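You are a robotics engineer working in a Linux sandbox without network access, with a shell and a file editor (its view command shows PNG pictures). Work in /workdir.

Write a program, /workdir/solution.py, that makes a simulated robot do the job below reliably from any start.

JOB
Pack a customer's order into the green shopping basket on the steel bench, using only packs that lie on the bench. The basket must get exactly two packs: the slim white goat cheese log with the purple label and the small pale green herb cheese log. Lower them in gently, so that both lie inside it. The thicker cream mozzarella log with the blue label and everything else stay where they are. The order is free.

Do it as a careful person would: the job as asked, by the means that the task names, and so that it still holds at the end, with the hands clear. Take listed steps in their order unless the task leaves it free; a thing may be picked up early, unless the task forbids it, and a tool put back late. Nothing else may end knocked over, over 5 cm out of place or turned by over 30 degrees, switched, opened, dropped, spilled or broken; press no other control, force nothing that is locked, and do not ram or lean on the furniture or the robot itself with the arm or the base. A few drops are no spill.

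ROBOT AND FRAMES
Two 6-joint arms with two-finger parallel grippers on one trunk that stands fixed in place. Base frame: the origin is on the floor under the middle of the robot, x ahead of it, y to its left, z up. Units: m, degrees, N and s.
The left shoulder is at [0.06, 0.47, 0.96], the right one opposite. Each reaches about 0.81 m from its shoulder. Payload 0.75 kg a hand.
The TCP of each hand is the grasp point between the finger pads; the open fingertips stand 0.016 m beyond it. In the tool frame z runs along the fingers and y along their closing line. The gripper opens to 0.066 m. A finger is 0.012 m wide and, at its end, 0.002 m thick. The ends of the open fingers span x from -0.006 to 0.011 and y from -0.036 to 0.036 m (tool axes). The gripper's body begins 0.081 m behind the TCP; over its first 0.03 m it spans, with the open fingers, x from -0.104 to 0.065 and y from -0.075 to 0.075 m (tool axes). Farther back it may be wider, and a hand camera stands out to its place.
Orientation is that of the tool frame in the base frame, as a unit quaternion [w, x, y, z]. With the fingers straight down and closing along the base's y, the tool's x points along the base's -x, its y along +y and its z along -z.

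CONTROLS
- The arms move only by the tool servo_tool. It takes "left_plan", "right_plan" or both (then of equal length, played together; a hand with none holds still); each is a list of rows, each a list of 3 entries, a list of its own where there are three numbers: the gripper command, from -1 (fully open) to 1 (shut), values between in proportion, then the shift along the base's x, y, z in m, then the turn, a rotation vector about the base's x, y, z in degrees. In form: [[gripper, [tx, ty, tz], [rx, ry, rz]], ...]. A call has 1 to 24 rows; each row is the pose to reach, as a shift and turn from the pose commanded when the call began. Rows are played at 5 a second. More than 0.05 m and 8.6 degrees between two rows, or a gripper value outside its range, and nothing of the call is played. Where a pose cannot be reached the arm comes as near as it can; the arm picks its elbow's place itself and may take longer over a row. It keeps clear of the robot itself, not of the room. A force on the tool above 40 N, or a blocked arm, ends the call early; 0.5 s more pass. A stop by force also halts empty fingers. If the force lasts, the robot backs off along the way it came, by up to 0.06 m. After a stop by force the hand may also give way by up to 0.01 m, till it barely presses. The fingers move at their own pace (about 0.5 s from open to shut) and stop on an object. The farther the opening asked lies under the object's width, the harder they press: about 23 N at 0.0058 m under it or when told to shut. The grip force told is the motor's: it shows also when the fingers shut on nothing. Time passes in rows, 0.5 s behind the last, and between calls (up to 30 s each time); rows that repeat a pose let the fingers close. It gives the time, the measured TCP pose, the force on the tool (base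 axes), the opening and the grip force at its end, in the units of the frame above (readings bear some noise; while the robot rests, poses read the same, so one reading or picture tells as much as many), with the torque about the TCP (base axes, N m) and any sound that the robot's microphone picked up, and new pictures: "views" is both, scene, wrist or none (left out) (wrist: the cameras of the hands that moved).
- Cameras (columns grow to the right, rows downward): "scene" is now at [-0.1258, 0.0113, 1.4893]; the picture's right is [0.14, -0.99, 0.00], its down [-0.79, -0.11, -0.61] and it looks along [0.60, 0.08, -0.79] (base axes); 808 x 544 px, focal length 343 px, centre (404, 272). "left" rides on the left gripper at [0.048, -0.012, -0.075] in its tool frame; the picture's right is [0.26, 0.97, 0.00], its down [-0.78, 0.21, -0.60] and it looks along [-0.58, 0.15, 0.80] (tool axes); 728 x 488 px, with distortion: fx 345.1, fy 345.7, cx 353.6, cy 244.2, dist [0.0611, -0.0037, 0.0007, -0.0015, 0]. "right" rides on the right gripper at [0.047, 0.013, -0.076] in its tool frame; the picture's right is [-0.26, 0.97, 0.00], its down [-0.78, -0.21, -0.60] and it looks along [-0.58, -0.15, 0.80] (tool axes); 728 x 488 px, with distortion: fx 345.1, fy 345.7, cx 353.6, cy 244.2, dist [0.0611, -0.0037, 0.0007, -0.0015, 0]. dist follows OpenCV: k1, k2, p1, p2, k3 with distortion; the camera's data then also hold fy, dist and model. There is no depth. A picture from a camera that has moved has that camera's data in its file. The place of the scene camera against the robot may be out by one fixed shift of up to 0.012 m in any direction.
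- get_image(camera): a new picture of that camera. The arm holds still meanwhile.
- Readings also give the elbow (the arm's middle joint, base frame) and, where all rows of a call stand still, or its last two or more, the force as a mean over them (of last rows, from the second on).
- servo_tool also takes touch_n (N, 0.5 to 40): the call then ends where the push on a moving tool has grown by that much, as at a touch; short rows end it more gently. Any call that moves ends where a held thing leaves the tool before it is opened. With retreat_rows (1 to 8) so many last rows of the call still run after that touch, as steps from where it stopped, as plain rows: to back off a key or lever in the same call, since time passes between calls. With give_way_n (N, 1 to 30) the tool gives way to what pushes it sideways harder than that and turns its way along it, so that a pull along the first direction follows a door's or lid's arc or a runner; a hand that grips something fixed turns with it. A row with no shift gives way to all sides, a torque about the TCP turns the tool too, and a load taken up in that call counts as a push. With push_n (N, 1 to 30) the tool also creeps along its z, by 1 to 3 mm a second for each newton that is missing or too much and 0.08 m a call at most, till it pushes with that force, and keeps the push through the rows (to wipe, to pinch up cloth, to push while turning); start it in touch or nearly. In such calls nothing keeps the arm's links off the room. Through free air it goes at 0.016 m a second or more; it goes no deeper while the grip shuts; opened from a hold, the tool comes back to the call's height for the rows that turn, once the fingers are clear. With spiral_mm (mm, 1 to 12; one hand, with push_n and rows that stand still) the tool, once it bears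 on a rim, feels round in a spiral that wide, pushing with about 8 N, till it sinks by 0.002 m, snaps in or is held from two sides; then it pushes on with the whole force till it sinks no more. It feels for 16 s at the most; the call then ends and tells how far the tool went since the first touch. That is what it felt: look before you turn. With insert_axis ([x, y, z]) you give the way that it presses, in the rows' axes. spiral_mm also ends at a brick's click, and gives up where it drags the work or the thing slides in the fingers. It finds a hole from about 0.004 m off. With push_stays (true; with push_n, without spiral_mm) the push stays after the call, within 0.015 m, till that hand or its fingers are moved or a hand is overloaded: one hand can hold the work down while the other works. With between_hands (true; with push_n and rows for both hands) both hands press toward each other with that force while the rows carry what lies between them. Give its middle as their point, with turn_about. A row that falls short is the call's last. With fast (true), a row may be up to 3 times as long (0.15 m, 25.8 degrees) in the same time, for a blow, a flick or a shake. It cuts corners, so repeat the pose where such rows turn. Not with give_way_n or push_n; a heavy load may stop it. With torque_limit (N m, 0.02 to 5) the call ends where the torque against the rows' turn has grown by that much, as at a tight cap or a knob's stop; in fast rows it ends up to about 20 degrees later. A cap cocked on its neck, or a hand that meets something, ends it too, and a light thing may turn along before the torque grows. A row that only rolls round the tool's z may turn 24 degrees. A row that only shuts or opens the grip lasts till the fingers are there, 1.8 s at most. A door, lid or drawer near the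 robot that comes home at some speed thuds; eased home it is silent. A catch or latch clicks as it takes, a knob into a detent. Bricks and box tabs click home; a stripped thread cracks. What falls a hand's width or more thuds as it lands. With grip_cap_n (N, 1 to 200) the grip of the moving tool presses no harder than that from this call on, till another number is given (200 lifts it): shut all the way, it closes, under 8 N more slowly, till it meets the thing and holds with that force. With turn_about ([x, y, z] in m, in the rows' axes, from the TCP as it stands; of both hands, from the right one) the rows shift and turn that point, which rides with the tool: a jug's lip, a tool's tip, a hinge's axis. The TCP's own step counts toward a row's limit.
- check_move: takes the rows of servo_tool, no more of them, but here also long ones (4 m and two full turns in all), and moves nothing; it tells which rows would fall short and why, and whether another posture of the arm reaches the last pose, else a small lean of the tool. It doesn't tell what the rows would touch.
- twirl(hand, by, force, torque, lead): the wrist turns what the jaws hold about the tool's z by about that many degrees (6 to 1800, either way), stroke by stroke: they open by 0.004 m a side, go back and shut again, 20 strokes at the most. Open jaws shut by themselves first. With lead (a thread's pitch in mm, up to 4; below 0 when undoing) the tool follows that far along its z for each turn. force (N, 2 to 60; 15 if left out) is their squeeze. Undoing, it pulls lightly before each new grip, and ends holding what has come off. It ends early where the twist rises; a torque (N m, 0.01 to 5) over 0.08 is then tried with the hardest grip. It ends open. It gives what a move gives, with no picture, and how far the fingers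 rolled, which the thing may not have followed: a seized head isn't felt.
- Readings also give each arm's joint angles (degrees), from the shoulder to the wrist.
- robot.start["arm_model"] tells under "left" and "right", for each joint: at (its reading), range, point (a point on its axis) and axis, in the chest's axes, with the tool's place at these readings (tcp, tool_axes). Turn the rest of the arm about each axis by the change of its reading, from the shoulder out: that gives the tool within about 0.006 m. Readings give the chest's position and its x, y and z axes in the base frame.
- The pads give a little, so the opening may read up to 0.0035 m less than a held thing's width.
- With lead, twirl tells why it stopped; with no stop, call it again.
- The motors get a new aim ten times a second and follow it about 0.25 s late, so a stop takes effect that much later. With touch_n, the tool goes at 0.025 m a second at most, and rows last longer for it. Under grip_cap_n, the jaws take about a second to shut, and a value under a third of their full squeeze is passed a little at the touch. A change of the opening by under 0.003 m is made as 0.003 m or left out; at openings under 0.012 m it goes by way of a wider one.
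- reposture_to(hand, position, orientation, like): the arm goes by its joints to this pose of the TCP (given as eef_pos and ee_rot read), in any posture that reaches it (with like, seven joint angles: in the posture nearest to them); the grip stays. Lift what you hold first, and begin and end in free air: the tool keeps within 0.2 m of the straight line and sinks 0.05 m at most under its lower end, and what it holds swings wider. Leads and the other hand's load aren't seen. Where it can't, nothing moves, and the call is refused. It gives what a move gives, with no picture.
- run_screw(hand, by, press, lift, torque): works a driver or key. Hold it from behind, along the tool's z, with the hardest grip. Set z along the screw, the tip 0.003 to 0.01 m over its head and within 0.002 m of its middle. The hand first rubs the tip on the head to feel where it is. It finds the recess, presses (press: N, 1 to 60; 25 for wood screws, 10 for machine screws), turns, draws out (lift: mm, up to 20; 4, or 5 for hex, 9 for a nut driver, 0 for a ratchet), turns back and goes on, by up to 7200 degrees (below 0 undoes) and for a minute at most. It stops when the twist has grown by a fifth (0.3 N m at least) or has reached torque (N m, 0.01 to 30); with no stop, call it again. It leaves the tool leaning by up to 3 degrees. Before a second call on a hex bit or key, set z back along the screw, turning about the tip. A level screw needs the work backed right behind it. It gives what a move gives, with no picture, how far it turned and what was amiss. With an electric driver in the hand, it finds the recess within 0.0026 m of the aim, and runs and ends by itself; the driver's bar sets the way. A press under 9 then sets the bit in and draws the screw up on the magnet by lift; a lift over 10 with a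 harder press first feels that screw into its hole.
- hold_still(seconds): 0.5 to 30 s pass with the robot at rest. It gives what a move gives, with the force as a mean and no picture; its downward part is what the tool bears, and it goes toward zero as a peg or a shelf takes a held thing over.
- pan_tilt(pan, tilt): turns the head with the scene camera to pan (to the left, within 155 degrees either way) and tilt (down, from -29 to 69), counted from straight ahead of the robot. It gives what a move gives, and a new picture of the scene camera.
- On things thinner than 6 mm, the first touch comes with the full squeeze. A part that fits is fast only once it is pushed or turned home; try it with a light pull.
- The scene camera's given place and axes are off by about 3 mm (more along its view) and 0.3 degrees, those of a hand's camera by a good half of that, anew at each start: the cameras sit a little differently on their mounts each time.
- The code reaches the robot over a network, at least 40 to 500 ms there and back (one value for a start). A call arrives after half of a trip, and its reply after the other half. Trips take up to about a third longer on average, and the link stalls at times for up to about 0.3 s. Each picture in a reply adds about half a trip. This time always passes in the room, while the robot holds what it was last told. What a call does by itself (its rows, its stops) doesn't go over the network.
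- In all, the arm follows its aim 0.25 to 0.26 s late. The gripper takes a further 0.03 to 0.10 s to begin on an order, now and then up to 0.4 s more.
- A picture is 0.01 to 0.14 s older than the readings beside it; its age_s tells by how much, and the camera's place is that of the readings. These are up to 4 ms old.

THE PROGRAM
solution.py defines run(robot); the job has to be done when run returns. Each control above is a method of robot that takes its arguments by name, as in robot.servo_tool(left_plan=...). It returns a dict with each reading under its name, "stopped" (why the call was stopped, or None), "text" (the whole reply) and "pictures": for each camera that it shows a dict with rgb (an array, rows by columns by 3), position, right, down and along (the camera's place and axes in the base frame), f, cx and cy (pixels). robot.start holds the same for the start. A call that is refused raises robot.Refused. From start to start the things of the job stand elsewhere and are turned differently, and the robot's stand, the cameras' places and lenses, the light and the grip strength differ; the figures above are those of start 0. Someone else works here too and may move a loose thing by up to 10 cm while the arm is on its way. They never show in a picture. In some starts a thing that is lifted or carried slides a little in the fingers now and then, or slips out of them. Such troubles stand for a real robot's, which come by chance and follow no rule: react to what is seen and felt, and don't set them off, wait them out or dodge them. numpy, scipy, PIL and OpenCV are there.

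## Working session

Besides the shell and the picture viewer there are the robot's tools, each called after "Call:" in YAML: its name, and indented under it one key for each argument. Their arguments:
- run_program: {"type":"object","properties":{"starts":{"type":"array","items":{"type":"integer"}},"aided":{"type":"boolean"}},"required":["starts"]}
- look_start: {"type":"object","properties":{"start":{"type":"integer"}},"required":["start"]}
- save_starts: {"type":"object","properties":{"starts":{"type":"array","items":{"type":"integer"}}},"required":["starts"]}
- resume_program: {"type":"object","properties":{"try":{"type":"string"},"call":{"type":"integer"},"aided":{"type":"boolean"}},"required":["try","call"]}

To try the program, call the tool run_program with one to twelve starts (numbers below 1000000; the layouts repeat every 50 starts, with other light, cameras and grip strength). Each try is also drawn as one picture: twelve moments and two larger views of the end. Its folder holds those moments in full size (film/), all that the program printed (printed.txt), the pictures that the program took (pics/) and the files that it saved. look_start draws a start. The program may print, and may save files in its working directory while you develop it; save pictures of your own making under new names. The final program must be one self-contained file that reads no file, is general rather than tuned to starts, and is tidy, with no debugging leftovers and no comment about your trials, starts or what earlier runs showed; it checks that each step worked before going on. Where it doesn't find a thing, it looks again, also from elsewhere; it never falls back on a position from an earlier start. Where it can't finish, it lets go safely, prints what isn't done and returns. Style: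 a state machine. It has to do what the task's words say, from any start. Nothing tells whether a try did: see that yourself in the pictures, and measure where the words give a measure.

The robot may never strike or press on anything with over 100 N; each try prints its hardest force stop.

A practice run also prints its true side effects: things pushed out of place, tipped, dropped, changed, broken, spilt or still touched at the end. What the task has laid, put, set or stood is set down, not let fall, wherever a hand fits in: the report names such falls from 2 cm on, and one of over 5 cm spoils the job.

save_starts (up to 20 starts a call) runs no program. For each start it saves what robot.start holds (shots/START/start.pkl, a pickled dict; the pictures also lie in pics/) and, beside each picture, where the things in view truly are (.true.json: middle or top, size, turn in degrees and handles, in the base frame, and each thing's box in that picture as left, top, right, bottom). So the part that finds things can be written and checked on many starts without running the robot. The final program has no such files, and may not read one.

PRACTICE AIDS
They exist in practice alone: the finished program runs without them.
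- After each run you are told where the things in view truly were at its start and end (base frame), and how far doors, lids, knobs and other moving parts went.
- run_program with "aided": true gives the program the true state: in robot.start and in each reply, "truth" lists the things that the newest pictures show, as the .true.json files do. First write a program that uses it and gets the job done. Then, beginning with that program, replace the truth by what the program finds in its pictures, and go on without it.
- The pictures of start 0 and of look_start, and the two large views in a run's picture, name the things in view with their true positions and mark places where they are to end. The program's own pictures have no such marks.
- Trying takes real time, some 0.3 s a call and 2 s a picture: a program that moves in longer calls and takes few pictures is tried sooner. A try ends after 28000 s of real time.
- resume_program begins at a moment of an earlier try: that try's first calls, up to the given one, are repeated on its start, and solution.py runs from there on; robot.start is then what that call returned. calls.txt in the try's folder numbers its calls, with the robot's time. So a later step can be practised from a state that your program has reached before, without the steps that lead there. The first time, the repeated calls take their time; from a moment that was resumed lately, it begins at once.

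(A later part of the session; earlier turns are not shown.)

```bash
cd /workdir && ls && cat build.sh && wc -l src/*.py && cat src/a_head.py src/b_geom.py
```

```text
__pycache__
build.sh
dev
old
pics
runs
shots
solution.py
src
start0
summ.py
#!/bin/sh
cd /workdir; cat src/*.py > solution.py
if [ "$1" = dev ]; then cat dev/rec.py >> solution.py; if [ -n "$2" ]; then echo "FAULTS = '$2'.split(',')" >> solution.py; cat dev/faults.py >> solution.py; fi; fi
python3 -m py_compile solution.py && wc -l solution.py
  107 src/a_head.py
  275 src/b_geom.py
  130 src/c1_camera.py
  167 src/c2_edges.py
  119 src/c3_logs.py
  158 src/d_plan.py
  205 src/e_arm.py
  316 src/f_job.py
 1477 total
"""Pack the goat cheese log and the herb cheese log into the shopping basket.

The scene camera finds the basket.  Each arm measures its own joint offsets from a few pictures of
its hand camera, finds its log by outline and label, and lowers it along a path planned against a
model of the basket.  Where the forearm would meet the rim first, the log goes to the other hand.
A log that is moved, slides or slips is looked for and picked up again.
Lengths are in metres and angles in radians; poses are 4 x 4 matrices in the base frame.
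"""
from collections.abc import Callable
from dataclasses import dataclass, replace
from enum import Enum, auto
from functools import cache, cached_property
from itertools import combinations, product

import cv2
import numpy as np
from scipy.optimize import differential_evolution
from scipy.spatial.transform import Rotation

DEG = np.pi / 180

# The workplace
BENCH_Z = 0.8
GOODS_X, GOODS_TOP_Z = 0.52, 0.89           # the room that the tubs at the back of the bench may take
BASKET_FLOOR_Z = 0.804
BASKET_TOP_Z = 1.041
WALL_TOP_Z = 1.03
FOOT_HALF = np.array([0.17, 0.105])         # half length and half width of the wall at the bench
WALL_FLARE = 0.032                          # how far the wall leans out up to the rim
LIP_HALF = np.array([0.215, 0.15])
HANDLE_HALF = np.array([0.209, 0.144])      # the centre line of the handles folded on the rim
HANDLE_Z, HANDLE_RADIUS, HANDLE_BEND, HANDLE_GAP = 1.034, 0.0035, 0.034, 0.04
LOG_TAPER = ((0, 0.05), (0.012, 0.65), (0.024, 1))      # the share of its height, that far from an end
LABEL_REACH = 0.036                         # from a log's middle toward its ends
LOG_ROUNDNESS = 0.7                         # of its section: 0 is a rectangle, 1 an ellipse

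# The robot
UPPER_ARM, FOREARM, HAND = 0.3058, 0.3, 0.1997
UPPER_ARM_CRANK = 11.23 * DEG
JOINT_LOW = np.array([-100, -70, 36, -150, 20, -160]) * DEG
JOINT_HIGH = np.array([100, 66, 150, 150, 119, 160]) * DEG
FRICTION_LEAD = np.array([0.15, 0.65, 0.5, 0.1, 0.25, 0.1]) * DEG   # of a command over a turning joint
FINGERTIP, FINGER_SPAN = 0.016, 0.036       # how far the open tips stand beyond the TCP, and to each side
FULL_OPENING = 0.066
OPEN, SHUT = -1.0, 1.0
SIDES = {"left": 1, "right": -1}
HAND_BOXES = (((-0.006, -0.038, -0.005), (0.011, 0.038, 0.016)),        # in the tool's frame
              ((-0.016, -0.05, -0.04), (0.02, 0.05, -0.005)),
              ((-0.03, -0.062, -0.072), (0.03, 0.062, -0.04)),
              ((-0.035, -0.076, -0.111), (0.035, 0.076, -0.072)),
              ((0.03, -0.028, -0.092), (0.065, 0.028, -0.06)),
              ((-0.105, -0.024, -0.135), (-0.03, 0.024, -0.088)),
              ((-0.032, -0.032, -0.2), (0.032, 0.032, -0.111)))
FINGER_WEDGE = np.array([(-0.009, -0.002, 0.019), (0.013, -0.002, 0.019),  # y counts from the pad
                         (-0.019, -0.002, -0.06), (0.029, 0.012, -0.038), (-0.01, 0.05, -0.05)])
FOREARM_BOXES = (((-0.02, -0.04, -0.125), (0.02, 0.04, 0.018)),         # from the wrist
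                 ((-0.013, -0.022, -0.26), (0.013, 0.022, -0.125)))

# How the job is done
CONTACT_N = 16.0                            # an upward push that is more than the joints' friction
MOST_SETBACKS = 8                           # for each log
GRIP_DEPTH = 0.004                          # how far a log's middle lies beyond the TCP
LOOSE_DEPTH = 0.022                         # the same, when it has nearly slid out
HELD_OPENING = (0.036, 0.062)
GENTLE_DROP = 0.02
CARRY_Z = 1.13
PARK = (0.22, 0.55, 1.16)                   # for the left arm; the right one mirrors it
STATIONS = np.array([                       # likewise: x, y, z, then yaw and leans in degrees
    (0.3, 0.47, 1.16, 0, 0, 0), (0.22, 0.38, 1.13, 0, 0, 0), (0.25, 0.52, 1, -10, 0, 0),
    (0.42, 0.55, 1.08, -25, 0, 0), (0.42, 0.42, 1.16, -65, -10, 0), (0.26, 0.3, 1.2, -45, -15, -15),
    (0.33, 0.16, 1.2, -35, -15, -15), (0.24, 0.36, 1.16, -15, 10, -10)])
HEAD_ANGLES = ((0, 47), (0, 40), (15, 52), (-15, 52))
BENCH_LOW, BENCH_HIGH = np.array([0.24, -0.85]), np.array([0.75, 0.85])     # the part within reach
LOOKOUTS = [np.array([x, sign * y, BENCH_Z])
            for x, y in ((0.4, 0.36), (0.33, 0.26), (0.42, 0.58), (0.56, 0.36), (0.3, 0.45)) for sign in (-1, 1)]
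LOOK_RADIUS = 0.22
HOVER = 0.055                               # how far short of a log the hand stops for a last look
STANDOFF = 0.08                             # the same, before it takes a log from the other hand
HANDS_APART = 0.022                         # along a log that both hands hold
BEST_SIGHT = np.array([0, -0.316, 0.949])   # the middle of a hand camera's view past the fingers
BASKET_SPREAD = np.array([0.02, 0.02, 0.01, 0, 0, 5 * DEG])
LOG_SPREAD = np.array([0.015, 0.015, 0.001, 0, 0, 12 * DEG])
MEETING_SPREAD = np.array([0.01, 0.01, 0.006, 3 * DEG, 5 * DEG, 5 * DEG])
HANDOVER_COST = 0.022                       # as much as a gap of 15 mm under a log that is let go
FEWEST_RAYS = 100                           # that have to meet their partners, for each camera
CALIBRATION_STAGES = [(degrees * DEG, reach) for degrees, reach in (    # for rays, and for the rim
    (4, 0), (2, 0), (1, 0), (0.5, 0), (0.3, 0), (0.2, 0.015), (0.2, 0.01), (0.2, 0.006), (0.2, 0.004), (0.2, 0.004))]


class Setback(Exception):
    """A step didn't work."""


@dataclass(frozen=True)
class Kind:
    name: str
    length: float
    width: float
    height: float
    label_tint: tuple       # the logarithms of red and of blue over green
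    grip_n: float = 0.0


GOAT = Kind("goat cheese log", 0.15, 0.05, 0.042, (0.2, 0.28), grip_n=11.0)
HERB = Kind("herb cheese log", 0.13, 0.05, 0.042, (0.0, -0.5), grip_n=6.0)
MOZZARELLA = Kind("mozzarella log", 0.15, 0.064, 0.05, (-0.32, 0.14))
KINDS, ORDER = (GOAT, HERB, MOZZARELLA), (HERB, GOAT)


# ------------------------------------------------------------------------------------- geometry

def ramp(value, zero_at, one_at):
    return np.clip((value - zero_at) / (one_at - zero_at), 0, 1)


def vector(x, y, z):
    return np.stack(np.broadcast_arrays(x, y, z), -1).astype(float)


def frame(position=(0, 0, 0), rotvec=(0, 0, 0)):
    """The pose of a position and a rotation vector; either may be a stack."""
    position, rotvec = np.broadcast_arrays(np.asarray(position, float), np.asarray(rotvec, float))
    pose = np.zeros(position.shape[:-1] + (4, 4))
    turns = Rotation.from_rotvec(np.array(rotvec).reshape(-1, 3)).as_matrix()
    pose[..., :3, :3] = turns.reshape(position.shape + (3,))
    pose[..., :3, 3] = position
    pose[..., 3, 3] = 1
    return pose


def shift(x=0, y=0, z=0):
    return frame(vector(x, y, z))


def turn(x=0, y=0, z=0):
    return frame(rotvec=vector(x, y, z))


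def origin(pose):
    return pose[..., :3, 3]


def heading(pose):
    return np.arctan2(pose[..., 1, 0], pose[..., 0, 0])


def transform(pose, points):
    return points @ np.swapaxes(pose[..., :3, :3], -1, -2) + pose[..., None, :3, 3]


def rotation_between(start, end):
    """The rotation vector, in the base's axes, that turns one pose into the other."""
    return Rotation.from_matrix(end[..., :3, :3] @ np.swapaxes(start[..., :3, :3], -1, -2)).as_rotvec()


def displaced(pose, by=(0, 0, 0), rotvec=(0, 0, 0)):
    """The pose shifted, and turned about its own origin, in the base's axes."""
    return frame(origin(pose) + by, rotvec) @ frame(-origin(pose)) @ pose


def turned_like(pose, other):
    """The pose of a thing with two like ends, the way round that is nearer to another pose."""
    return pose @ turn(z=np.pi * (pose[:3, 0] @ other[:3, 0] < 0))


def straight_path(start, end, steps=12):
    share = np.linspace(0, 1, steps + 1)[:, None]
    return displaced(start, share * (origin(end) - origin(start)), share * rotation_between(start, end))


def hanging_pose(position, yaw, lean=(0, 0, 0)):
    """A tool pose with the fingers down and the camera looking toward yaw, then leaned."""
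    return frame(position, lean) @ turn(z=yaw) @ turn(y=np.pi)


def rounded_box_distance(x, y, half_x, half_y, radius):
    """Signed distance to a rectangle with round corners."""
    x, y = np.abs(x) - half_x + radius, np.abs(y) - half_y + radius
    return np.hypot(np.maximum(x, 0), np.maximum(y, 0)) + np.minimum(np.maximum(x, y), 0) - radius


def prism_distance(sideways, upward):
    """Signed distance to a prism, from those to its side and to its top."""
    return (np.hypot(np.maximum(sideways, 0), np.maximum(upward, 0))
            + np.minimum(np.maximum(sideways, upward), 0))


def edge_points(boxes, spacing):
    """Points along the edges of boxes."""
    points = []
    for low, high in boxes:
        axes = [np.linspace(a, b, int(np.ceil((b - a) / spacing)) + 1) for a, b in zip(low, high)]
        grid = np.array(list(product(*axes)))
        points.append(grid[((grid == low) | (grid == high)).sum(1) >= 2])
    return np.vstack(points)


def resampled(line, count):
    """Evenly spaced points on a closed line."""
    line = np.vstack([line, line[:1]])
    run = np.r_[0, np.cumsum(np.linalg.norm(np.diff(line, axis=0), axis=1))]
    spots = np.linspace(0, run[-1], count, endpoint=False)
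    return np.stack([np.interp(spots, run, column) for column in line.T], 1)


def rounded_loop(half, radius, z, count):
    """Evenly spaced points on a level rectangle with round corners, anticlockwise."""
    angles = (np.arange(32) + 0.5) * np.pi / 16
    round_about = np.c_[np.cos(angles), np.sin(angles)]
    loop = np.sign(round_about) * (half - radius) + radius * round_about
    return resampled(np.c_[loop, np.full(len(loop), z)], count)


PLAIN_HOLD = shift(z=GRIP_DEPTH)
HAND_POINTS = edge_points(HAND_BOXES, 0.035)
FOREARM_POINTS = edge_points(FOREARM_BOXES, 0.02)
HANDLE_LINE = rounded_loop(HANDLE_HALF, HANDLE_BEND, HANDLE_Z, 160)


@dataclass
class Log:
    """A cheese log; its pose has x along its length and z up.  After a fall it may rest on its narrow side."""
    kind: Kind
    pose: np.ndarray
    on_edge: bool = False

    @property
    def wrapper(self):
        points = log_points(self.kind)
        return points[:, (0, 2, 1)] + (0, 0, (self.kind.width - self.kind.height) / 2) if self.on_edge else points

    def distance(self, points):
        x, y, z = np.moveaxis(transform(np.linalg.inv(self.pose), points), -1, 0)
        sideways = rounded_box_distance(x, y, self.kind.length / 2, self.kind.width / 2, 0.005)
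        return prism_distance(sideways, z - self.kind.height / 2)

    def landed(self, floor_z):
        """The same log, lying flat on a floor below."""
        x, y, _ = np.moveaxis(origin(self.pose), -1, 0)
        return replace(self, pose=frame(vector(x, y, floor_z + self.kind.height / 2), vector(0, 0, heading(self.pose))))

    def lies_like(self, other):
        apart = np.linalg.norm(origin(self.pose) - origin(other.pose))
        return apart < 0.025 and abs(self.pose[:3, 0] @ other.pose[:3, 0]) > np.cos(12 * DEG)

    def corrected(self, seen):
        """The log as a close view shows it, which tells its place along its length only roughly."""
        pose = turned_like(seen.pose, self.pose)
        along = (origin(self.pose) - origin(pose)) @ pose[:3, 0]
        return replace(seen, pose=pose @ shift(x=np.clip(along, -0.012, 0.012)))

    def gap_to(self, other):
        """The room between two logs that lie on one floor."""
        spine = vector(np.linspace(-1, 1, 9) * (self.kind.length / 2 - 0.018), 0, 0)
        return other.distance(transform(self.pose, spine)).min(-1) - self.kind.width / 2

    def outline(self, view):
        """Points on the log's silhouette that the view shows, and its normals there."""
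        points = self.wrapper
        hull = cv2.convexHull(view.project(transform(self.pose, points)).astype(np.float32), returnPoints=False)
        points = resampled(points[hull.ravel()], 80)
        pixels = view.project(transform(self.pose, points))
        shown = sample(view.usable, pixels) > 0.99
        return points[shown], outward_normals(pixels, pixels.mean(0))[shown]

    @staticmethod
    def edge_strength(view, pixels, normals):
        xx, xy, yy = np.moveaxis(sample(view.creases, pixels), -1, 0)
        x, y = normals.T
        return (xx * x * x + 2 * xy * x * y + yy * y * y) * (1 - 0.8 * sample(view.busy, pixels + 7 * normals))


@cache
def log_points(kind):
    """Points on a log's wrapper: a rounded tube that is crimped flat at both ends."""
    angles = np.linspace(0, 2 * np.pi, 16, endpoint=False)
    y = np.sign(np.cos(angles)) * np.abs(np.cos(angles)) ** LOG_ROUNDNESS * kind.width / 2
    z = np.sign(np.sin(angles)) * np.abs(np.sin(angles)) ** LOG_ROUNDNESS * kind.height / 2
    return np.vstack([vector(end * (kind.length / 2 - inset), y, z * swell)
                      for end in (-1, 1) for inset, swell in LOG_TAPER])


@cache
def log_face(kind):
    """Closely spaced points on the upper side of a log's wrapper."""
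    x, y = np.mgrid[-kind.length / 2:kind.length / 2:0.0025, -0.02:0.021:0.0025].reshape(2, -1)
    swell = np.interp(kind.length / 2 - np.abs(x), *np.transpose(LOG_TAPER))
    arch = (1 - np.abs(2 * y / kind.width) ** (2 / LOG_ROUNDNESS)) ** (LOG_ROUNDNESS / 2)
    return vector(x, y, kind.height / 2 * swell * arch)


@dataclass
class Site:
    """A patch of level floor for logs: its middle, its half sizes, and the clearance of points above it."""
    pose: np.ndarray
    half: tuple
    room: Callable

    @property
    def floor_z(self):
        return self.pose[2, 3]


@dataclass
class Basket:
    """The basket; its pose has x along its length and z = 0 on the floor of the room."""
    pose: np.ndarray

    def _wall_distance(self, points):
        x, y, z = np.moveaxis(transform(np.linalg.inv(self.pose), points), -1, 0)
        flare = WALL_FLARE * np.clip((z - BENCH_Z) / (WALL_TOP_Z - BENCH_Z), 0, 1)
        return x, y, z, rounded_box_distance(x, y, FOOT_HALF[0] + flare, FOOT_HALF[1] + flare, 0.035)

    def room_outside(self, points):
        """Clearance of points that have to stay beside or above the basket."""
        x, y, z, wall = self._wall_distance(points)
        lip = rounded_box_distance(x, y, *LIP_HALF, 0.045)
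        return np.minimum(prism_distance(wall, z - BASKET_TOP_Z),
                          prism_distance(lip, np.abs(z - BASKET_TOP_Z + 0.016) - 0.016))

    def room_inside(self, points):
        """Clearance of points that have to stay in or above the basket."""
        _, _, z, wall = self._wall_distance(points)
        return prism_distance(-wall - 0.002, z - BASKET_TOP_Z)

    def contains(self, spot):
        """Whether a spot lies in the basket or above its mouth."""
        return self._wall_distance(spot[None])[3][0] < 0

    @property
    def inside(self):
        return Site(self.pose @ shift(z=BASKET_FLOOR_Z), (0.14, 0.08), self.room_inside)

    def beside(self, sign):
        """The bench to the left or to the right of the basket."""
        return Site(shift(0.37, self.pose[1, 3] + sign * 0.36, BENCH_Z), (0.05, 0.06), self.room_outside)

    def site_under(self, spot):
        return self.inside if self.contains(spot) else self.beside(np.sign(spot[1] - self.pose[1, 3]))

    def outline(self, view):
        """Points on the inner edge of the handles that lie on the rim, and its normals in the view."""
        eye = origin(np.linalg.inv(self.pose) @ view.pose)
        aside = np.cross(np.roll(HANDLE_LINE, -1, 0) - np.roll(HANDLE_LINE, 1, 0), HANDLE_LINE - eye)
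        points = HANDLE_LINE + HANDLE_RADIUS * aside / np.linalg.norm(aside, axis=1, keepdims=True)
        pixels = view.project(transform(self.pose, points))
        normals = outward_normals(pixels, view.project(transform(self.pose, points * (0.98, 0.98, 1))))
        shown = (np.abs(points[:, 0]) > HANDLE_GAP) & (sample(view.usable, pixels) > 0.99)
        return points[shown], normals[shown]

    @staticmethod
    def edge_strength(view, pixels, normals):
        drop = sample(view.green, pixels - 1.5 * normals) - sample(view.green, pixels + 1.5 * normals)
        return np.maximum(drop, 0) * sample(view.dark, pixels + 2 * normals)


# ----------------------------------------------------------------------------------- kinematics

def link_frames(shoulder, joints):
    """The forearm's frame at the wrist and the tool's frame, for joint angles."""
    waist, lift, elbow, roll, pitch, twist = np.moveaxis(joints, -1, 0)
    upper = frame(shoulder, vector(0, 0, waist)) @ turn(y=lift + UPPER_ARM_CRANK)
    forearm = (upper @ frame((0, 0, UPPER_ARM), vector(0, elbow - UPPER_ARM_CRANK, 0))
               @ frame((0, 0, FOREARM), vector(0, 0, roll)))
    return forearm, forearm @ turn(y=pitch) @ frame((0, 0, HAND), vector(0, 0, twist))


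def solve_joints(shoulder, pose):
    """The joint angles, elbow up, for a tool pose, and by how much they overstep their ranges."""
    x, y, z = np.moveaxis(origin(pose) - HAND * pose[..., :3, 2] - shoulder, -1, 0)
    distance = np.sqrt(x * x + y * y + z * z)
    span = np.clip(distance, 0.05, UPPER_ARM + FOREARM - 1e-6)
    waist, slope = np.arctan2(y, x), np.arctan2(np.hypot(x, y), z)
    upper = slope - np.arccos((UPPER_ARM ** 2 + span ** 2 - FOREARM ** 2) / (2 * UPPER_ARM * span))
    fore = slope + np.arccos((FOREARM ** 2 + span ** 2 - UPPER_ARM ** 2) / (2 * FOREARM * span))
    wrist = turn(y=-fore) @ turn(z=-waist) @ pose
    joints = np.stack([waist, upper - UPPER_ARM_CRANK, fore - upper + UPPER_ARM_CRANK,
                       np.arctan2(wrist[..., 1, 2], wrist[..., 0, 2]),
                       np.arccos(np.clip(wrist[..., 2, 2], -1, 1)),
                       np.arctan2(wrist[..., 2, 1], -wrist[..., 2, 0])], -1)
    excess = np.abs(joints - np.clip(joints, JOINT_LOW, JOINT_HIGH)).sum(-1)
    return joints, excess + 10 * np.abs(distance - span)
```

```bash
cd /workdir && cat src/f_job.py
```

```text
# ------------------------------------------------------------------------------------------ job

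class State(Enum):
    SURVEY = auto()
    CALIBRATE = auto()
    SEARCH = auto()
    CHOOSE = auto()
    APPROACH = auto()
    GRASP = auto()
    LIFT = auto()
    HAND_OVER = auto()
    CARRY = auto()
    SET_ASIDE = auto()
    LOWER = auto()
    RELEASE = auto()
    RECOVER = auto()
    FINISH = auto()
    DONE = auto()


class Job:
    """The state machine: each state is the method of its name, and gives the next state."""

    def __init__(self, robot):
        self.rig = Rig(robot)
        self.head = Head(self.rig)
        self.arms = self.left, self.right = [Arm(self.rig, side) for side in SIDES]
        self.basket = None
        self.calibrated = False
        self.logs = {}                      # each kind of log, where it was last seen or would land
        self.sighted = set()                # the kinds that were seen since a hand last went for them
        self.slipped = set()                # the kinds that fell, and weren't laid down since
        self.setbacks = dict.fromkeys(ORDER, 0)
        self.placers = {}                   # the arm that is to lower each kind
        self.kind = ORDER[0]                # the log that is being packed,
        self.arm = self.left                # the arm that is at work on it,
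        self.grasp_pose = None              # the tool's planned pose in the log's frame,
        self.print = None                   # the print on the log before it is gripped,
        self.hold = None                    # and how it sits in the hand
        self.failed_grasps = []

    def step(self, state):
        try:
            return getattr(self, state.name.lower())()
        except (Setback, self.rig.robot.Refused, ValueError, cv2.error) as setback:
            self.note_setback(setback)
            return State.RECOVER if self.setbacks[self.kind] < MOST_SETBACKS + 4 else State.FINISH

    def note_setback(self, reason):
        print(f"Setback: {reason}.")
        self.setbacks[self.kind] += 1

    # What is known

    @property
    def missing(self):
        return [kind for kind in ORDER if kind not in self.sighted]

    @property
    def packed(self):
        return [kind for kind in ORDER if kind in self.sighted and self.basket.contains(origin(self.logs[kind].pose))]

    def neighbours(self, kind):
        return [log for log in self.logs.values() if log.kind != kind]

    def arm_beside(self, spot):
        return self.left if spot[1] > origin(self.basket.pose)[1] else self.right

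    def other(self, arm):
        return self.right if arm is self.left else self.left

    def believable(self, sighting, in_basket):
        """A log is known by its label; one that was seen before also by its shape, near its last place."""
        log, last = sighting.log, self.logs.get(sighting.log.kind)
        if self.basket.contains(origin(log.pose)) != in_basket or (log.kind in self.packed and not in_basket):
            return False
        if sighting.labelled:
            return True
        return (log.kind in self.missing and last and np.linalg.norm(origin(log.pose) - origin(last.pose)) < 0.25
                and all(log.gap_to(other) > -0.02 for other in self.neighbours(log.kind)))

    def look_at(self, spot, ratings):
        """Look at a spot from above, and note the logs that are seen better than their ratings so far."""
        site, arm = self.basket.site_under(spot), self.arm_beside(spot)
        arm.swing_to(plan_look(arm, spot, site.room))
        view = arm.look()
        arm.park()
        for kind in KINDS:
            for sighting in sight_logs(view, kind, spot, LOOK_RADIUS, site.floor_z, self.logs.get(kind)):
                if sighting.rating > ratings.get(kind, 0) and self.believable(sighting, self.basket.contains(spot)):
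                    self.logs[kind], ratings[kind] = sighting.log, sighting.rating
                    self.sighted.add(kind)

    def basket_has_moved(self):
        """Check the basket's place.  What lies in it goes along with it."""
        basket = find_basket(self.head.look())
        if basket is None:
            return False
        pose = turned_like(basket.pose, self.basket.pose)
        if np.abs(transform(pose, HANDLE_LINE) - transform(self.basket.pose, HANDLE_LINE)).max() < 0.008:
            return False
        for kind in self.packed:
            self.logs[kind] = Log(kind, pose @ np.linalg.inv(self.basket.pose) @ self.logs[kind].pose)
        self.basket = Basket(pose)
        return True

    def note_held_log(self):
        """Note where the log in the hand would land, and give its height above there."""
        log = Log(self.kind, self.arm.pose @ self.hold.pose)
        self.logs[self.kind] = log.landed(self.basket.site_under(origin(log.pose)).floor_z)
        return log.pose[2, 3] - self.logs[self.kind].pose[2, 3]

    def check_hold(self):
        view = self.arm.look()
        if not self.arm.holds:
            raise Setback(f"the {self.kind.name} has slipped")
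        self.hold.update(view)

    def bring_above(self, site, later_loads=()):
        """Take the log to the top of a way down to its place on a site."""
        neighbours = self.neighbours(self.kind)
        _, target = plan_releases(site, [(self.arm, self.kind, self.hold.pose), *later_loads], neighbours)
        planner = Planner(self.arm, self.kind, site.room, neighbours)
        self.arm.enter(planner.way_out(target, displaced(target, (0, 0, 0.03)), self.hold.pose))
        self.check_hold()

    # The states

    def survey(self):
        for arm in self.arms:
            arm.park()
        for pan, tilt in HEAD_ANGLES:
            self.basket = find_basket(self.head.look_toward(pan, tilt))
            if self.basket:
                return State.CALIBRATE
        raise Setback("the basket isn't to be seen")

    def calibrate(self):
        views = [self.head.look()] + self.right.look_around() + self.left.look_around()
        self.basket, rays = calibrate(views, self.basket)
        if rays < FEWEST_RAYS or support(self.basket, views[:1]) < 0.4:
            for carrier in self.head, *self.arms:
                carrier.errors = np.zeros_like(carrier.errors)
            raise Setback("the cameras don't agree")
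        self.calibrated = True
        return State.SEARCH

    def search(self):
        """Look where the missing logs were last, then all over; the more setbacks, the more looks."""
        spots = [origin(self.logs[kind].pose) for kind in self.missing if kind in self.logs]
        inside = list(origin(self.basket.inside.pose @ shift(x=(0, -0.1, 0.1))))
        spots += inside + LOOKOUTS if any(map(self.basket.contains, spots)) else LOOKOUTS + inside
        fewest, ratings = self.setbacks[self.kind] if self.logs else 2, {}
        for count, spot in enumerate(spots):
            if not self.missing and (count >= fewest or self.kind in self.packed):
                break
            self.look_at(spot, ratings)
        return State.CHOOSE

    def choose(self):
        """Settle the next log, and for each log the arm that lowers it."""
        self.basket_has_moved()
        kinds = [kind for kind in ORDER
                 if kind in self.sighted and kind not in self.packed and self.setbacks[kind] < MOST_SETBACKS]
        if not kinds:
            return State.FINISH
        pickers = [self.arm_beside(origin(self.logs[kind].pose)) for kind in kinds]
        least, placers = np.inf, pickers
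        for arms in [pickers] + [[arm] * len(kinds) for arm in self.arms if [arm] * len(kinds) != pickers]:
            handovers = HANDOVER_COST * sum(arm is not picker for arm, picker in zip(arms, pickers))
            if handovers + 0.01 * len(kinds) < least:
                loads = [(arm, kind, PLAIN_HOLD) for arm, kind in zip(arms, kinds)]
                cost = handovers + plan_releases(self.basket.inside, loads, self.logs.values())[0]
                if cost < least:
                    least, placers = cost, arms
        self.kind, self.arm, self.placers = kinds[0], pickers[0], dict(zip(kinds, placers))
        return State.APPROACH

    def approach(self):
        log = self.logs[self.kind]
        self.sighted.remove(self.kind)
        planner = Planner(self.arm, self.kind, self.basket.room_outside, self.neighbours(self.kind))
        aside = 0 if self.placers[self.kind] is self.arm else HANDS_APART / 2
        self.grasp_pose = planner.grasp(log.pose, aside, self.failed_grasps)
        target = log.pose @ self.grasp_pose
        self.failed_grasps.append(target)
        self.arm.enter(planner.way_out(target, target @ shift(z=-HOVER), np.linalg.inv(self.grasp_pose)))
        self.arm.go_to_index(5)
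        view = self.arm.look()
        sightings = sight_logs(view, self.kind, origin(log.pose), 0.1, BENCH_Z, log)
        if not sightings or not sightings[0].log.lies_like(log):
            raise Setback(f"the {self.kind.name} isn't where it was")
        self.logs[self.kind] = log = log.corrected(sightings[0].log)
        self.print = Print(self.kind, log.pose, view)
        self.arm.go_to_index(1)
        return State.GRASP

    def grasp(self):
        for standoffs in (0.045, 0.036), (0.027, 0.018, 0.009, 0):
            log, view = self.logs[self.kind], self.arm.look()
            sighting = Sighting.near(log, view)
            seen = log.corrected(sighting.log)
            if sighting.rating < 0 or not seen.lies_like(log) or not self.print.stays_at(seen.pose, view):
                raise Setback(f"the {self.kind.name} isn't under the hand")
            self.logs[self.kind] = seen
            self.arm.way[0] = target = seen.pose @ self.grasp_pose
            self.arm.ease_to(target, target[:3, 2], standoffs)
        self.arm.shut(self.kind.grip_n)
        view = self.arm.look()
        if not self.arm.holds:
            raise Setback(f"the fingers missed the {self.kind.name}")
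        self.hold = Hold(self.kind, np.linalg.inv(self.arm.pose) @ seen.pose, view)
        self.failed_grasps.clear()
        return State.LIFT

    def lift(self):
        """Lift the log; if it slides nearly out or swings round, put it back for a new grip."""
        for index in 1, len(self.arm.way) - 1:
            self.arm.go_to_index(index)
            self.check_hold()
            if self.hold.loose and self.setbacks[self.kind] < MOST_SETBACKS / 2:
                self.note_setback(f"the {self.kind.name} has slid in the fingers")
                return State.LOWER
        return State.CARRY if self.placers[self.kind] is self.arm else State.HAND_OVER

    def hand_over(self):
        giver, taker = self.arm, self.other(self.arm)
        meeting = plan_meeting(giver, taker, self.hold.pose)
        taker.enter(facing_grasp(meeting, self.hold.pose) @ shift(z=(0, -STANDOFF)))
        giver.enter(meeting @ np.linalg.inv(self.hold.pose) @ shift(z=(0, -STANDOFF)))
        giver.step_to(giver.way[0])
        self.check_hold()
        held = self.hold.pose
        log = Log(self.kind, giver.pose @ held)
        for standoff in STANDOFF, HOVER:
            taker.step_to(facing_grasp(log.pose, held) @ shift(z=-standoff))
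            log = fitted(log, [taker.look()], MEETING_SPREAD, (0.016, 0.012, 0.008, 0.006, 0.004))
        target = facing_grasp(log.pose, held)
        taker.way = target @ shift(z=(0, -STANDOFF))
        taker.ease_to(target, target[:3, 2], (0.04, 0.025, 0.01, 0))
        taker.shut(self.kind.grip_n)
        self.hold.update(giver.look())
        view = taker.look()
        if not taker.holds:
            raise Setback(f"the second hand missed the {self.kind.name}")
        pose = log.pose @ np.linalg.inv(held) @ self.hold.pose
        self.arm, self.hold = taker, Hold(self.kind, np.linalg.inv(taker.pose) @ pose, view)
        giver.withdraw()
        self.check_hold()
        return State.CARRY

    def carry(self):
        self.basket_has_moved()
        later_loads = [(arm, kind, PLAIN_HOLD) for kind, arm in self.placers.items() if kind != self.kind]
        self.bring_above(self.basket.inside, later_loads)
        if self.basket_has_moved():
            self.note_setback("the basket has moved")
            return State.CARRY if self.setbacks[self.kind] < MOST_SETBACKS else State.SET_ASIDE
        return State.LOWER

    def set_aside(self):
        self.bring_above(self.basket.beside(self.arm.sign))
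        return State.LOWER

    def lower(self):
        """Take the log down the arm's way, and stop short by as much as it has slid."""
        self.arm.go_to_index(1)
        self.check_hold()
        target, above = self.arm.way[:2]
        direction = (origin(target) - origin(above)) / np.linalg.norm(origin(target) - origin(above))
        middle = origin(target @ self.hold.pose)
        sunk = max(self.basket.site_under(middle).floor_z + self.kind.height / 2 - middle[2], 0)
        self.arm.ease_to(target, direction, np.array([0.02, 0.012, 0.005, 0]) - sunk / direction[2])
        return State.RELEASE

    def release(self):
        self.check_hold()
        self.note_held_log()
        self.hold = None
        self.slipped.discard(self.kind)
        self.arm.withdraw()
        return State.SEARCH

    def recover(self):
        """Get the hands clear.  A log that is still held is first laid down."""
        self.other(self.arm).withdraw()
        if self.hold:
            self.arm.shut(self.kind.grip_n)
            height = self.note_held_log()
            on_its_end = self.hold.lost and self.arm.borne and height < self.kind.length / 2
            if self.arm.holds and (height < GENTLE_DROP or on_its_end):
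                return State.RELEASE
            if self.arm.holds:
                self.arm.go_out()
                return State.SET_ASIDE
            self.hold = None
            if height > GENTLE_DROP:
                self.slipped.add(self.kind)
        self.arm.withdraw()
        return State.SEARCH if self.calibrated else State.SURVEY

    def finish(self):
        for kind in ORDER:
            if kind not in self.packed:
                print(f"Not done: the {kind.name} isn't seen in the basket.")
            elif kind in self.slipped:
                print(f"Not done gently: the {kind.name} slipped into the basket.")
        return State.DONE


def run(robot):
    job, state = Job(robot), State.SURVEY
    while state is not State.DONE:
        state = job.step(state)
```

```bash
cd /workdir && cat src/e_arm.py; python3 dev/an.py '023_*' 2>&1 | tail -60
```

```text
# ---------------------------------------------------------------------------------------- robot

class Rig:
    """The robot's controls, and the newest of its readings."""

    def __init__(self, robot):
        self.robot, self.reply = robot, dict(robot.start)

    def call(self, control, **arguments):
        reply = getattr(self.robot, control)(**arguments)
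        self.reply.update(reply)
        return reply


class Head:
    """The scene camera's carrier.  Its errors are a shift and a turn in the base's axes."""
    spread = np.r_[[0.007] * 3, [0.3 * DEG] * 3]

    def __init__(self, rig):
        self.rig, self.errors = rig, np.zeros(6)

    @staticmethod
    def camera_pose(view, errors):
        return displaced(view.given, errors[:3], errors[3:])

    @staticmethod
    def clear_pixels(view):
        return np.ones(view.rgb.shape[:2], bool)

    def look(self):
        return View(self.rig.call("get_image", camera="scene")["pictures"]["scene"], self)

    def look_toward(self, pan, tilt):
        return View(self.rig.call("pan_tilt", pan=pan, tilt=tilt)["pictures"]["scene"], self)


class Arm:
    """One arm.  Its poses are true ones: the readings with the joints' offsets taken out.

    Its errors are those six offsets, then the shift and the turn of its camera on the mount.
    """
    spread = np.r_[np.array([1.2, 1.2, 1.2, 4, 2, 2]) * DEG, [0.0015] * 3, [0.2 * DEG] * 3]

    def __init__(self, rig, side):
        self.rig, self.side, self.sign = rig, side, SIDES[side]
        self.shoulder = np.add(rig.reply["arm_model"][side]["point"][1], rig.reply["chest position"])
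        self.errors, self.lead = np.zeros(12), np.zeros(6)
        self.reading = self._read()
        self.mount = np.linalg.inv(self.reading) @ View(rig.reply["pictures"][side], self).given
        self.grip = OPEN
        self.way = None         # the poses from its work out to free air, while it is between them

    def _read(self):
        w, x, y, z = self.rig.reply[self.side + "_ee_rot"]
        return frame(self.rig.reply[self.side + "_eef_pos"], Rotation.from_quat([x, y, z, w]).as_rotvec())

    def _joints(self, poses):
        return solve_joints(self.shoulder, poses)[0]

    def _tool(self, joints):
        return link_frames(self.shoulder, joints)[1]

    @property
    def pose(self):
        return self._tool(self._joints(self.reading) + self.errors[:6])

    @property
    def opening(self):
        return self.rig.reply[self.side + "_width"]

    @property
    def borne(self):
        """Whether something pushes the hand up."""
        return self.rig.reply[self.side + "_wrist_force"][2] > CONTACT_N

    @property
    def holds(self):
        presses = self.grip == SHUT and self.rig.reply[self.side + "_gripper_force"] > 1
        return presses and HELD_OPENING[0] < self.opening < HELD_OPENING[1]

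    def camera_pose(self, view, errors):
        tool = self._tool(self._joints(view.given @ np.linalg.inv(self.mount)) + errors[:6])
        return tool @ self.mount @ frame(errors[6:9], errors[9:])

    def clear_pixels(self, view):
        clear = np.ones(view.rgb.shape[:2], np.uint8)
        for sign in -1, 1:
            corners = view.project((FINGER_WEDGE + (0, view.opening / 2, 0)) * (1, sign, 1), self.mount)
            cv2.fillConvexPoly(clear, cv2.convexHull(corners.astype(np.int32)), 0)
        return clear > 0

    def body_points(self, poses):
        """Points on the hand and on the forearm at tool poses, and the joints' excess there."""
        joints, excess = solve_joints(self.shoulder, poses)
        forearm = link_frames(self.shoulder, joints)[0]
        return transform(poses, HAND_POINTS), transform(forearm, FOREARM_POINTS), excess

    def look(self):
        view = View(self.rig.call("get_image", camera=self.side)["pictures"][self.side], self, self.opening)
        self.reading = view.given @ np.linalg.inv(self.mount)
        return view

    def follow(self, path, speed):
        """Move the tool from where it is through a path of poses, speeding up and slowing down gently."""
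        joints = np.vstack([self._joints(self.reading), self._joints(path) - self.errors[:6]])
        commands = self._tool(self._leading(joints))
        steps, turns = np.diff(origin(commands), axis=0), rotation_between(commands[:-1], commands[1:])
        rows_per_step = np.maximum(np.linalg.norm(steps, axis=1) / (speed / 5),
                                   np.linalg.norm(turns, axis=1) / min(7.5 * DEG, speed)) + 1e-6
        run = np.r_[0, np.cumsum(rows_per_step)]
        count = int(np.ceil(run[-1])) + 2
        pace = np.minimum(np.minimum(np.arange(1, count + 1), np.arange(count, 0, -1)), 3)
        spots = np.interp(np.cumsum(pace) / pace.sum() * run[-1], run, np.arange(len(run)))
        index = np.minimum(spots.astype(int), len(steps) - 1)
        share = (spots - index)[:, None]
        start, poses = commands[0], displaced(commands[index], share * steps[index], share * turns[index])
        for rows in np.array_split(poses, -(-count // 24)):
            shifts, turns = origin(rows) - origin(start), rotation_between(start, rows) / DEG
            self._play([[self.grip, a.tolist(), b.tolist()] for a, b in zip(shifts, turns)])
            start = rows[-1]
        if self.distance_to(path[-1]) > 0.04:
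            raise Setback(f"the {self.side} arm fell short")

    def _leading(self, joints):
        """The joint commands for a path: against friction, each leads its joint the way it turns."""
        commands = [joints[0] + self.lead]
        for start, end in zip(joints, joints[1:]):
            for spot in np.linspace(start, end, 7)[1:]:
                self.lead = np.clip(self.lead + (end - start), -FRICTION_LEAD, FRICTION_LEAD)
                commands.append(spot + self.lead)
        return np.array(commands)

    def _play(self, plan, **options):
        stopped = self.rig.call("servo_tool", **{self.side + "_plan": plan}, **options)["stopped"]
        self.reading = self._read()
        if stopped:
            self.lead = np.zeros(6)
            raise Setback(f"the {self.side} arm {stopped}")

    def distance_to(self, pose):
        return np.linalg.norm(origin(self.pose) - origin(pose))

    def step_to(self, pose, speed=0.06):
        """Go to a pose in a straight line."""
        self.follow(straight_path(self.pose, pose, 6)[1:], speed)

    def swing_to(self, pose):
        """Go to a pose by the joints, through free air, without sagging on the way."""
        joints = np.linspace(self._joints(self.pose), self._joints(pose), 17)
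        path = self._tool(joints)
        lowest = transform(path, HAND_POINTS)[..., 2].min(-1)
        sag = np.maximum(np.linspace(lowest[0], lowest[-1], 17) - lowest, 0)
        joints[:, 1] -= sag / np.linalg.norm((origin(path) - self.shoulder)[:, :2], axis=1)
        self.way = None
        self.follow(self._tool(joints[1:]), 0.2)

    def enter(self, way):
        """Go to the free end of a new way."""
        self.swing_to(way[-1])
        self.way = way

    def go_to_index(self, index):
        """Follow the way, in or out, to one of its poses."""
        here = np.argmin([self.distance_to(pose) for pose in self.way])
        indices = np.arange(len(self.way))
        ahead = indices[here + 1:index + 1] if index > here else indices[index:here][::-1]
        self.follow(self.way[ahead if len(ahead) else [index]], 0.1)

    def go_out(self):
        if self.way is not None:
            self.go_to_index(len(self.way) - 1)

    def ease_to(self, pose, direction, standoffs):
        """Come up to a pose in short steps, each of which takes up the error of the last."""
        for standoff in standoffs:
            self.step_to(displaced(pose, -standoff * np.asarray(direction)), 0.04)
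            if direction[2] < -0.5 and self.borne:
                raise Setback(f"the {self.side} hand came down on something")

    def park(self):
        self.swing_to(hanging_pose(np.multiply(PARK, (1, self.sign, 1)), 0))

    def withdraw(self):
        self.open()
        self.go_out()
        self.park()

    def look_around(self):
        """Views from the stations on this arm's side."""
        views = []
        for *position, yaw, lean_x, lean_y in STATIONS * (1, self.sign, 1, self.sign * DEG, self.sign * DEG, DEG):
            self.swing_to(hanging_pose(position, yaw, (lean_x, lean_y, 0)))
            views.append(self.look())
        self.park()
        return views

    def shut(self, grip_n):
        self.grip = SHUT
        self._play([[SHUT, [0, 0, 0], [0, 0, 0]]] * 7, grip_cap_n=grip_n)

    def open(self):
        self.grip = OPEN
        self._play([[OPEN, [0, 0, 0], [0, 0, 0]]] * 3)

 105 hr G73 F7 e(2 1 3) lean0 w48 g5.6 | l3/-1 l3/-0 c3/-2 l2/-1 r2/-1 | F4 gap7 tilt16
 105 gl G109 F7 e(-7 -3 3) lean0 w50 g9.9 | l3/-1 l4/-1 c3/-0 l2/-0 r2/-0 | F5 gap2 tilt7
 107 hr G73 F8 e(1 1 5) lean0 w48 g3.9 | l4/-0 l5/-0 c10/1 l10/1 r10/1 | F5 gap0 tilt0
 107 gl G109 F8 e(-1 -1 4) lean0 w50 g10.7 | l4/-1 l4/0 c4/0 l10/3 r10/3 | F5 gap2 tilt2
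 108 hr G59 F8 e(4 4 2) lean0 w47 g5.6 | l2/-0 l9/3 c17/4 l16/4 r16/4 | F5 gap3 tilt4
 108 gl G95 F7 e(0 -3 3) lean0 w50 g9.1 | l3/-0 [98 STOP z1.013]
 108 gl G122 F7 e(2 -3 2) lean0 w50 g9.7 | l2/-0 l6/-0 c11/2 l11/2 r11/2 | F0 gap4 tilt3
 110 hr G73 F6 e(7 -2 4) lean5 w48 g4.2 | l1/5 l3/-4 c3/-4 l8/0 r8/0 | F4 gap1 tilt1
 110 gl G109 F9 e(-4 9 3) lean0 w50 g10.8 | l2/-0 l2/-0 c2/-0 l8/1 r8/1 | F11 gap0 tilt0
 112 hr G59 F6 e(-0 4 2) lean1 w48 g5.2 | l2/-0 [62 STOP z1.157]
 112 hr G89 F6 e(2 3 2) lean0 w48 g5.2 | l1/-0 l1/-0 c11/5 l12/5 r12/5 | F5 gap0 tilt0
 112 gl G125 F8 e(1 -1 4) lean0 w50 g11.2 | [126 STOP z0.879]
 112 gl G150 F7 e(2 -0 2) lean0 w50 g10.6 | l2/-0 l2/-0 c2/-0 l5/1 r5/1 | F4 gap5 tilt5
 113 hr G59 F7 e(-10 -2 3) lean0 w48 g5.3 | l3/-0 l3/-0 c3/-0 l3/-0 r3/-0 | F4 gap0 tilt0
 113 gl G95 F7 e(-7 -1 3) lean5 w50 g8.9 | l3/-5 l3/-5 c3/-5 l3/-6 r3/-6 | F3 gap1 tilt0
 114 hr G65 F8 e(-1 -0 3) lean0 w48 g5.3 | l2/0 l2/0 c3/0 l2/0 r2/0 | F7 gap0 tilt0
 114 gl G101 F6 e(-12 -1 5) lean0 w50 g9.7 | l5/-0 l5/-0 h6/-0 h6/-0 h5/-0 c5/-1 l5/-0 r5/-0 | F3 gap6 tilt6
 115 hr G59 F8 e(-13 4 2) lean0 w48 g5.4 | l2/-0 l2/-0 c2/-2 l2/-1 r2/-1 | F4 gap1 tilt1
 115 gl G95 F8 e(-11 6 3) lean0 w50 g9.0 | l2/0 l2/0 h4/0 h4/-1 h2/-1 c3/-2 l3/-1 r3/-1 | F5 gap0 tilt0
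 116 hr G59 F8 e(1 2 4) lean0 w48 g4.5 | l3/2 [62 STOP z1.019]
 116 hr G86 F7 e(2 1 3) lean0 w48 g4.6 | l3/0 [89 STOP z1.157]
 116 hr G119 F7 e(2 2 4) lean0 w48 g3.8 | l4/1 l4/-3 c5/4 l11/2 r11/2 | F4 gap0 tilt0
 116 gl G155 F7 e(-1 4 2) lean0 w50 g9.7 | l2/-0 l3/-0 c3/-0 l6/4 r6/4 | F5 gap6 tilt4
 117 hr G59 F6 e(3 -2 1) lean0 w48 g5.3 | l0/-0 l0/-0 c-0/1 l-1/3 r-1/3 | F5 gap0 tilt0
 117 gl G95 F7 e(0 6 4) lean0 w50 g10.1 | l4/-0 l4/-0 c4/-0 l3/1 r3/1 | F4 gap1 tilt1
 118 hr G59 F8 e(-3 4 4) lean0 w48 g5.7 | l3/0 l3/-1 c4/-1 l4/0 r4/0 | F5 gap1 tilt5
 118 gl G95 F7 e(1 9 2) lean0 w50 g9.5 | l2/0 l2/0 c2/0 l2/0 r2/0 | F4 gap9 tilt7
 119 hr G73 F7 e(6 1 3) lean6 w48 g4.0 | l2/-5 l2/-5 r2/-5 | F9 gap-3 tilt2
 119 hr G106 F7 e(8 0 2) lean6 w48 g7.1 | l1/-5 l3/-3 c25/3 l27/5 r27/5 | F4 gap6 tilt10
 119 gl G142 F8 e(3 -2 2) lean0 w50 g9.9 | l2/-0 l14/2 [148 STOP z1.139]
 119 gl G171 F8 e(-2 -3 3) lean0 w50 g10.6 | l3/-0 [174 STOP z0.962]
 119 gl G201 F9 e(-2 -5 -1) lean0 w42 g9.7 | l3/-1 l3/-0 c4/-0 l3/-0 r3/-0 | F5 gap4 tilt90
```

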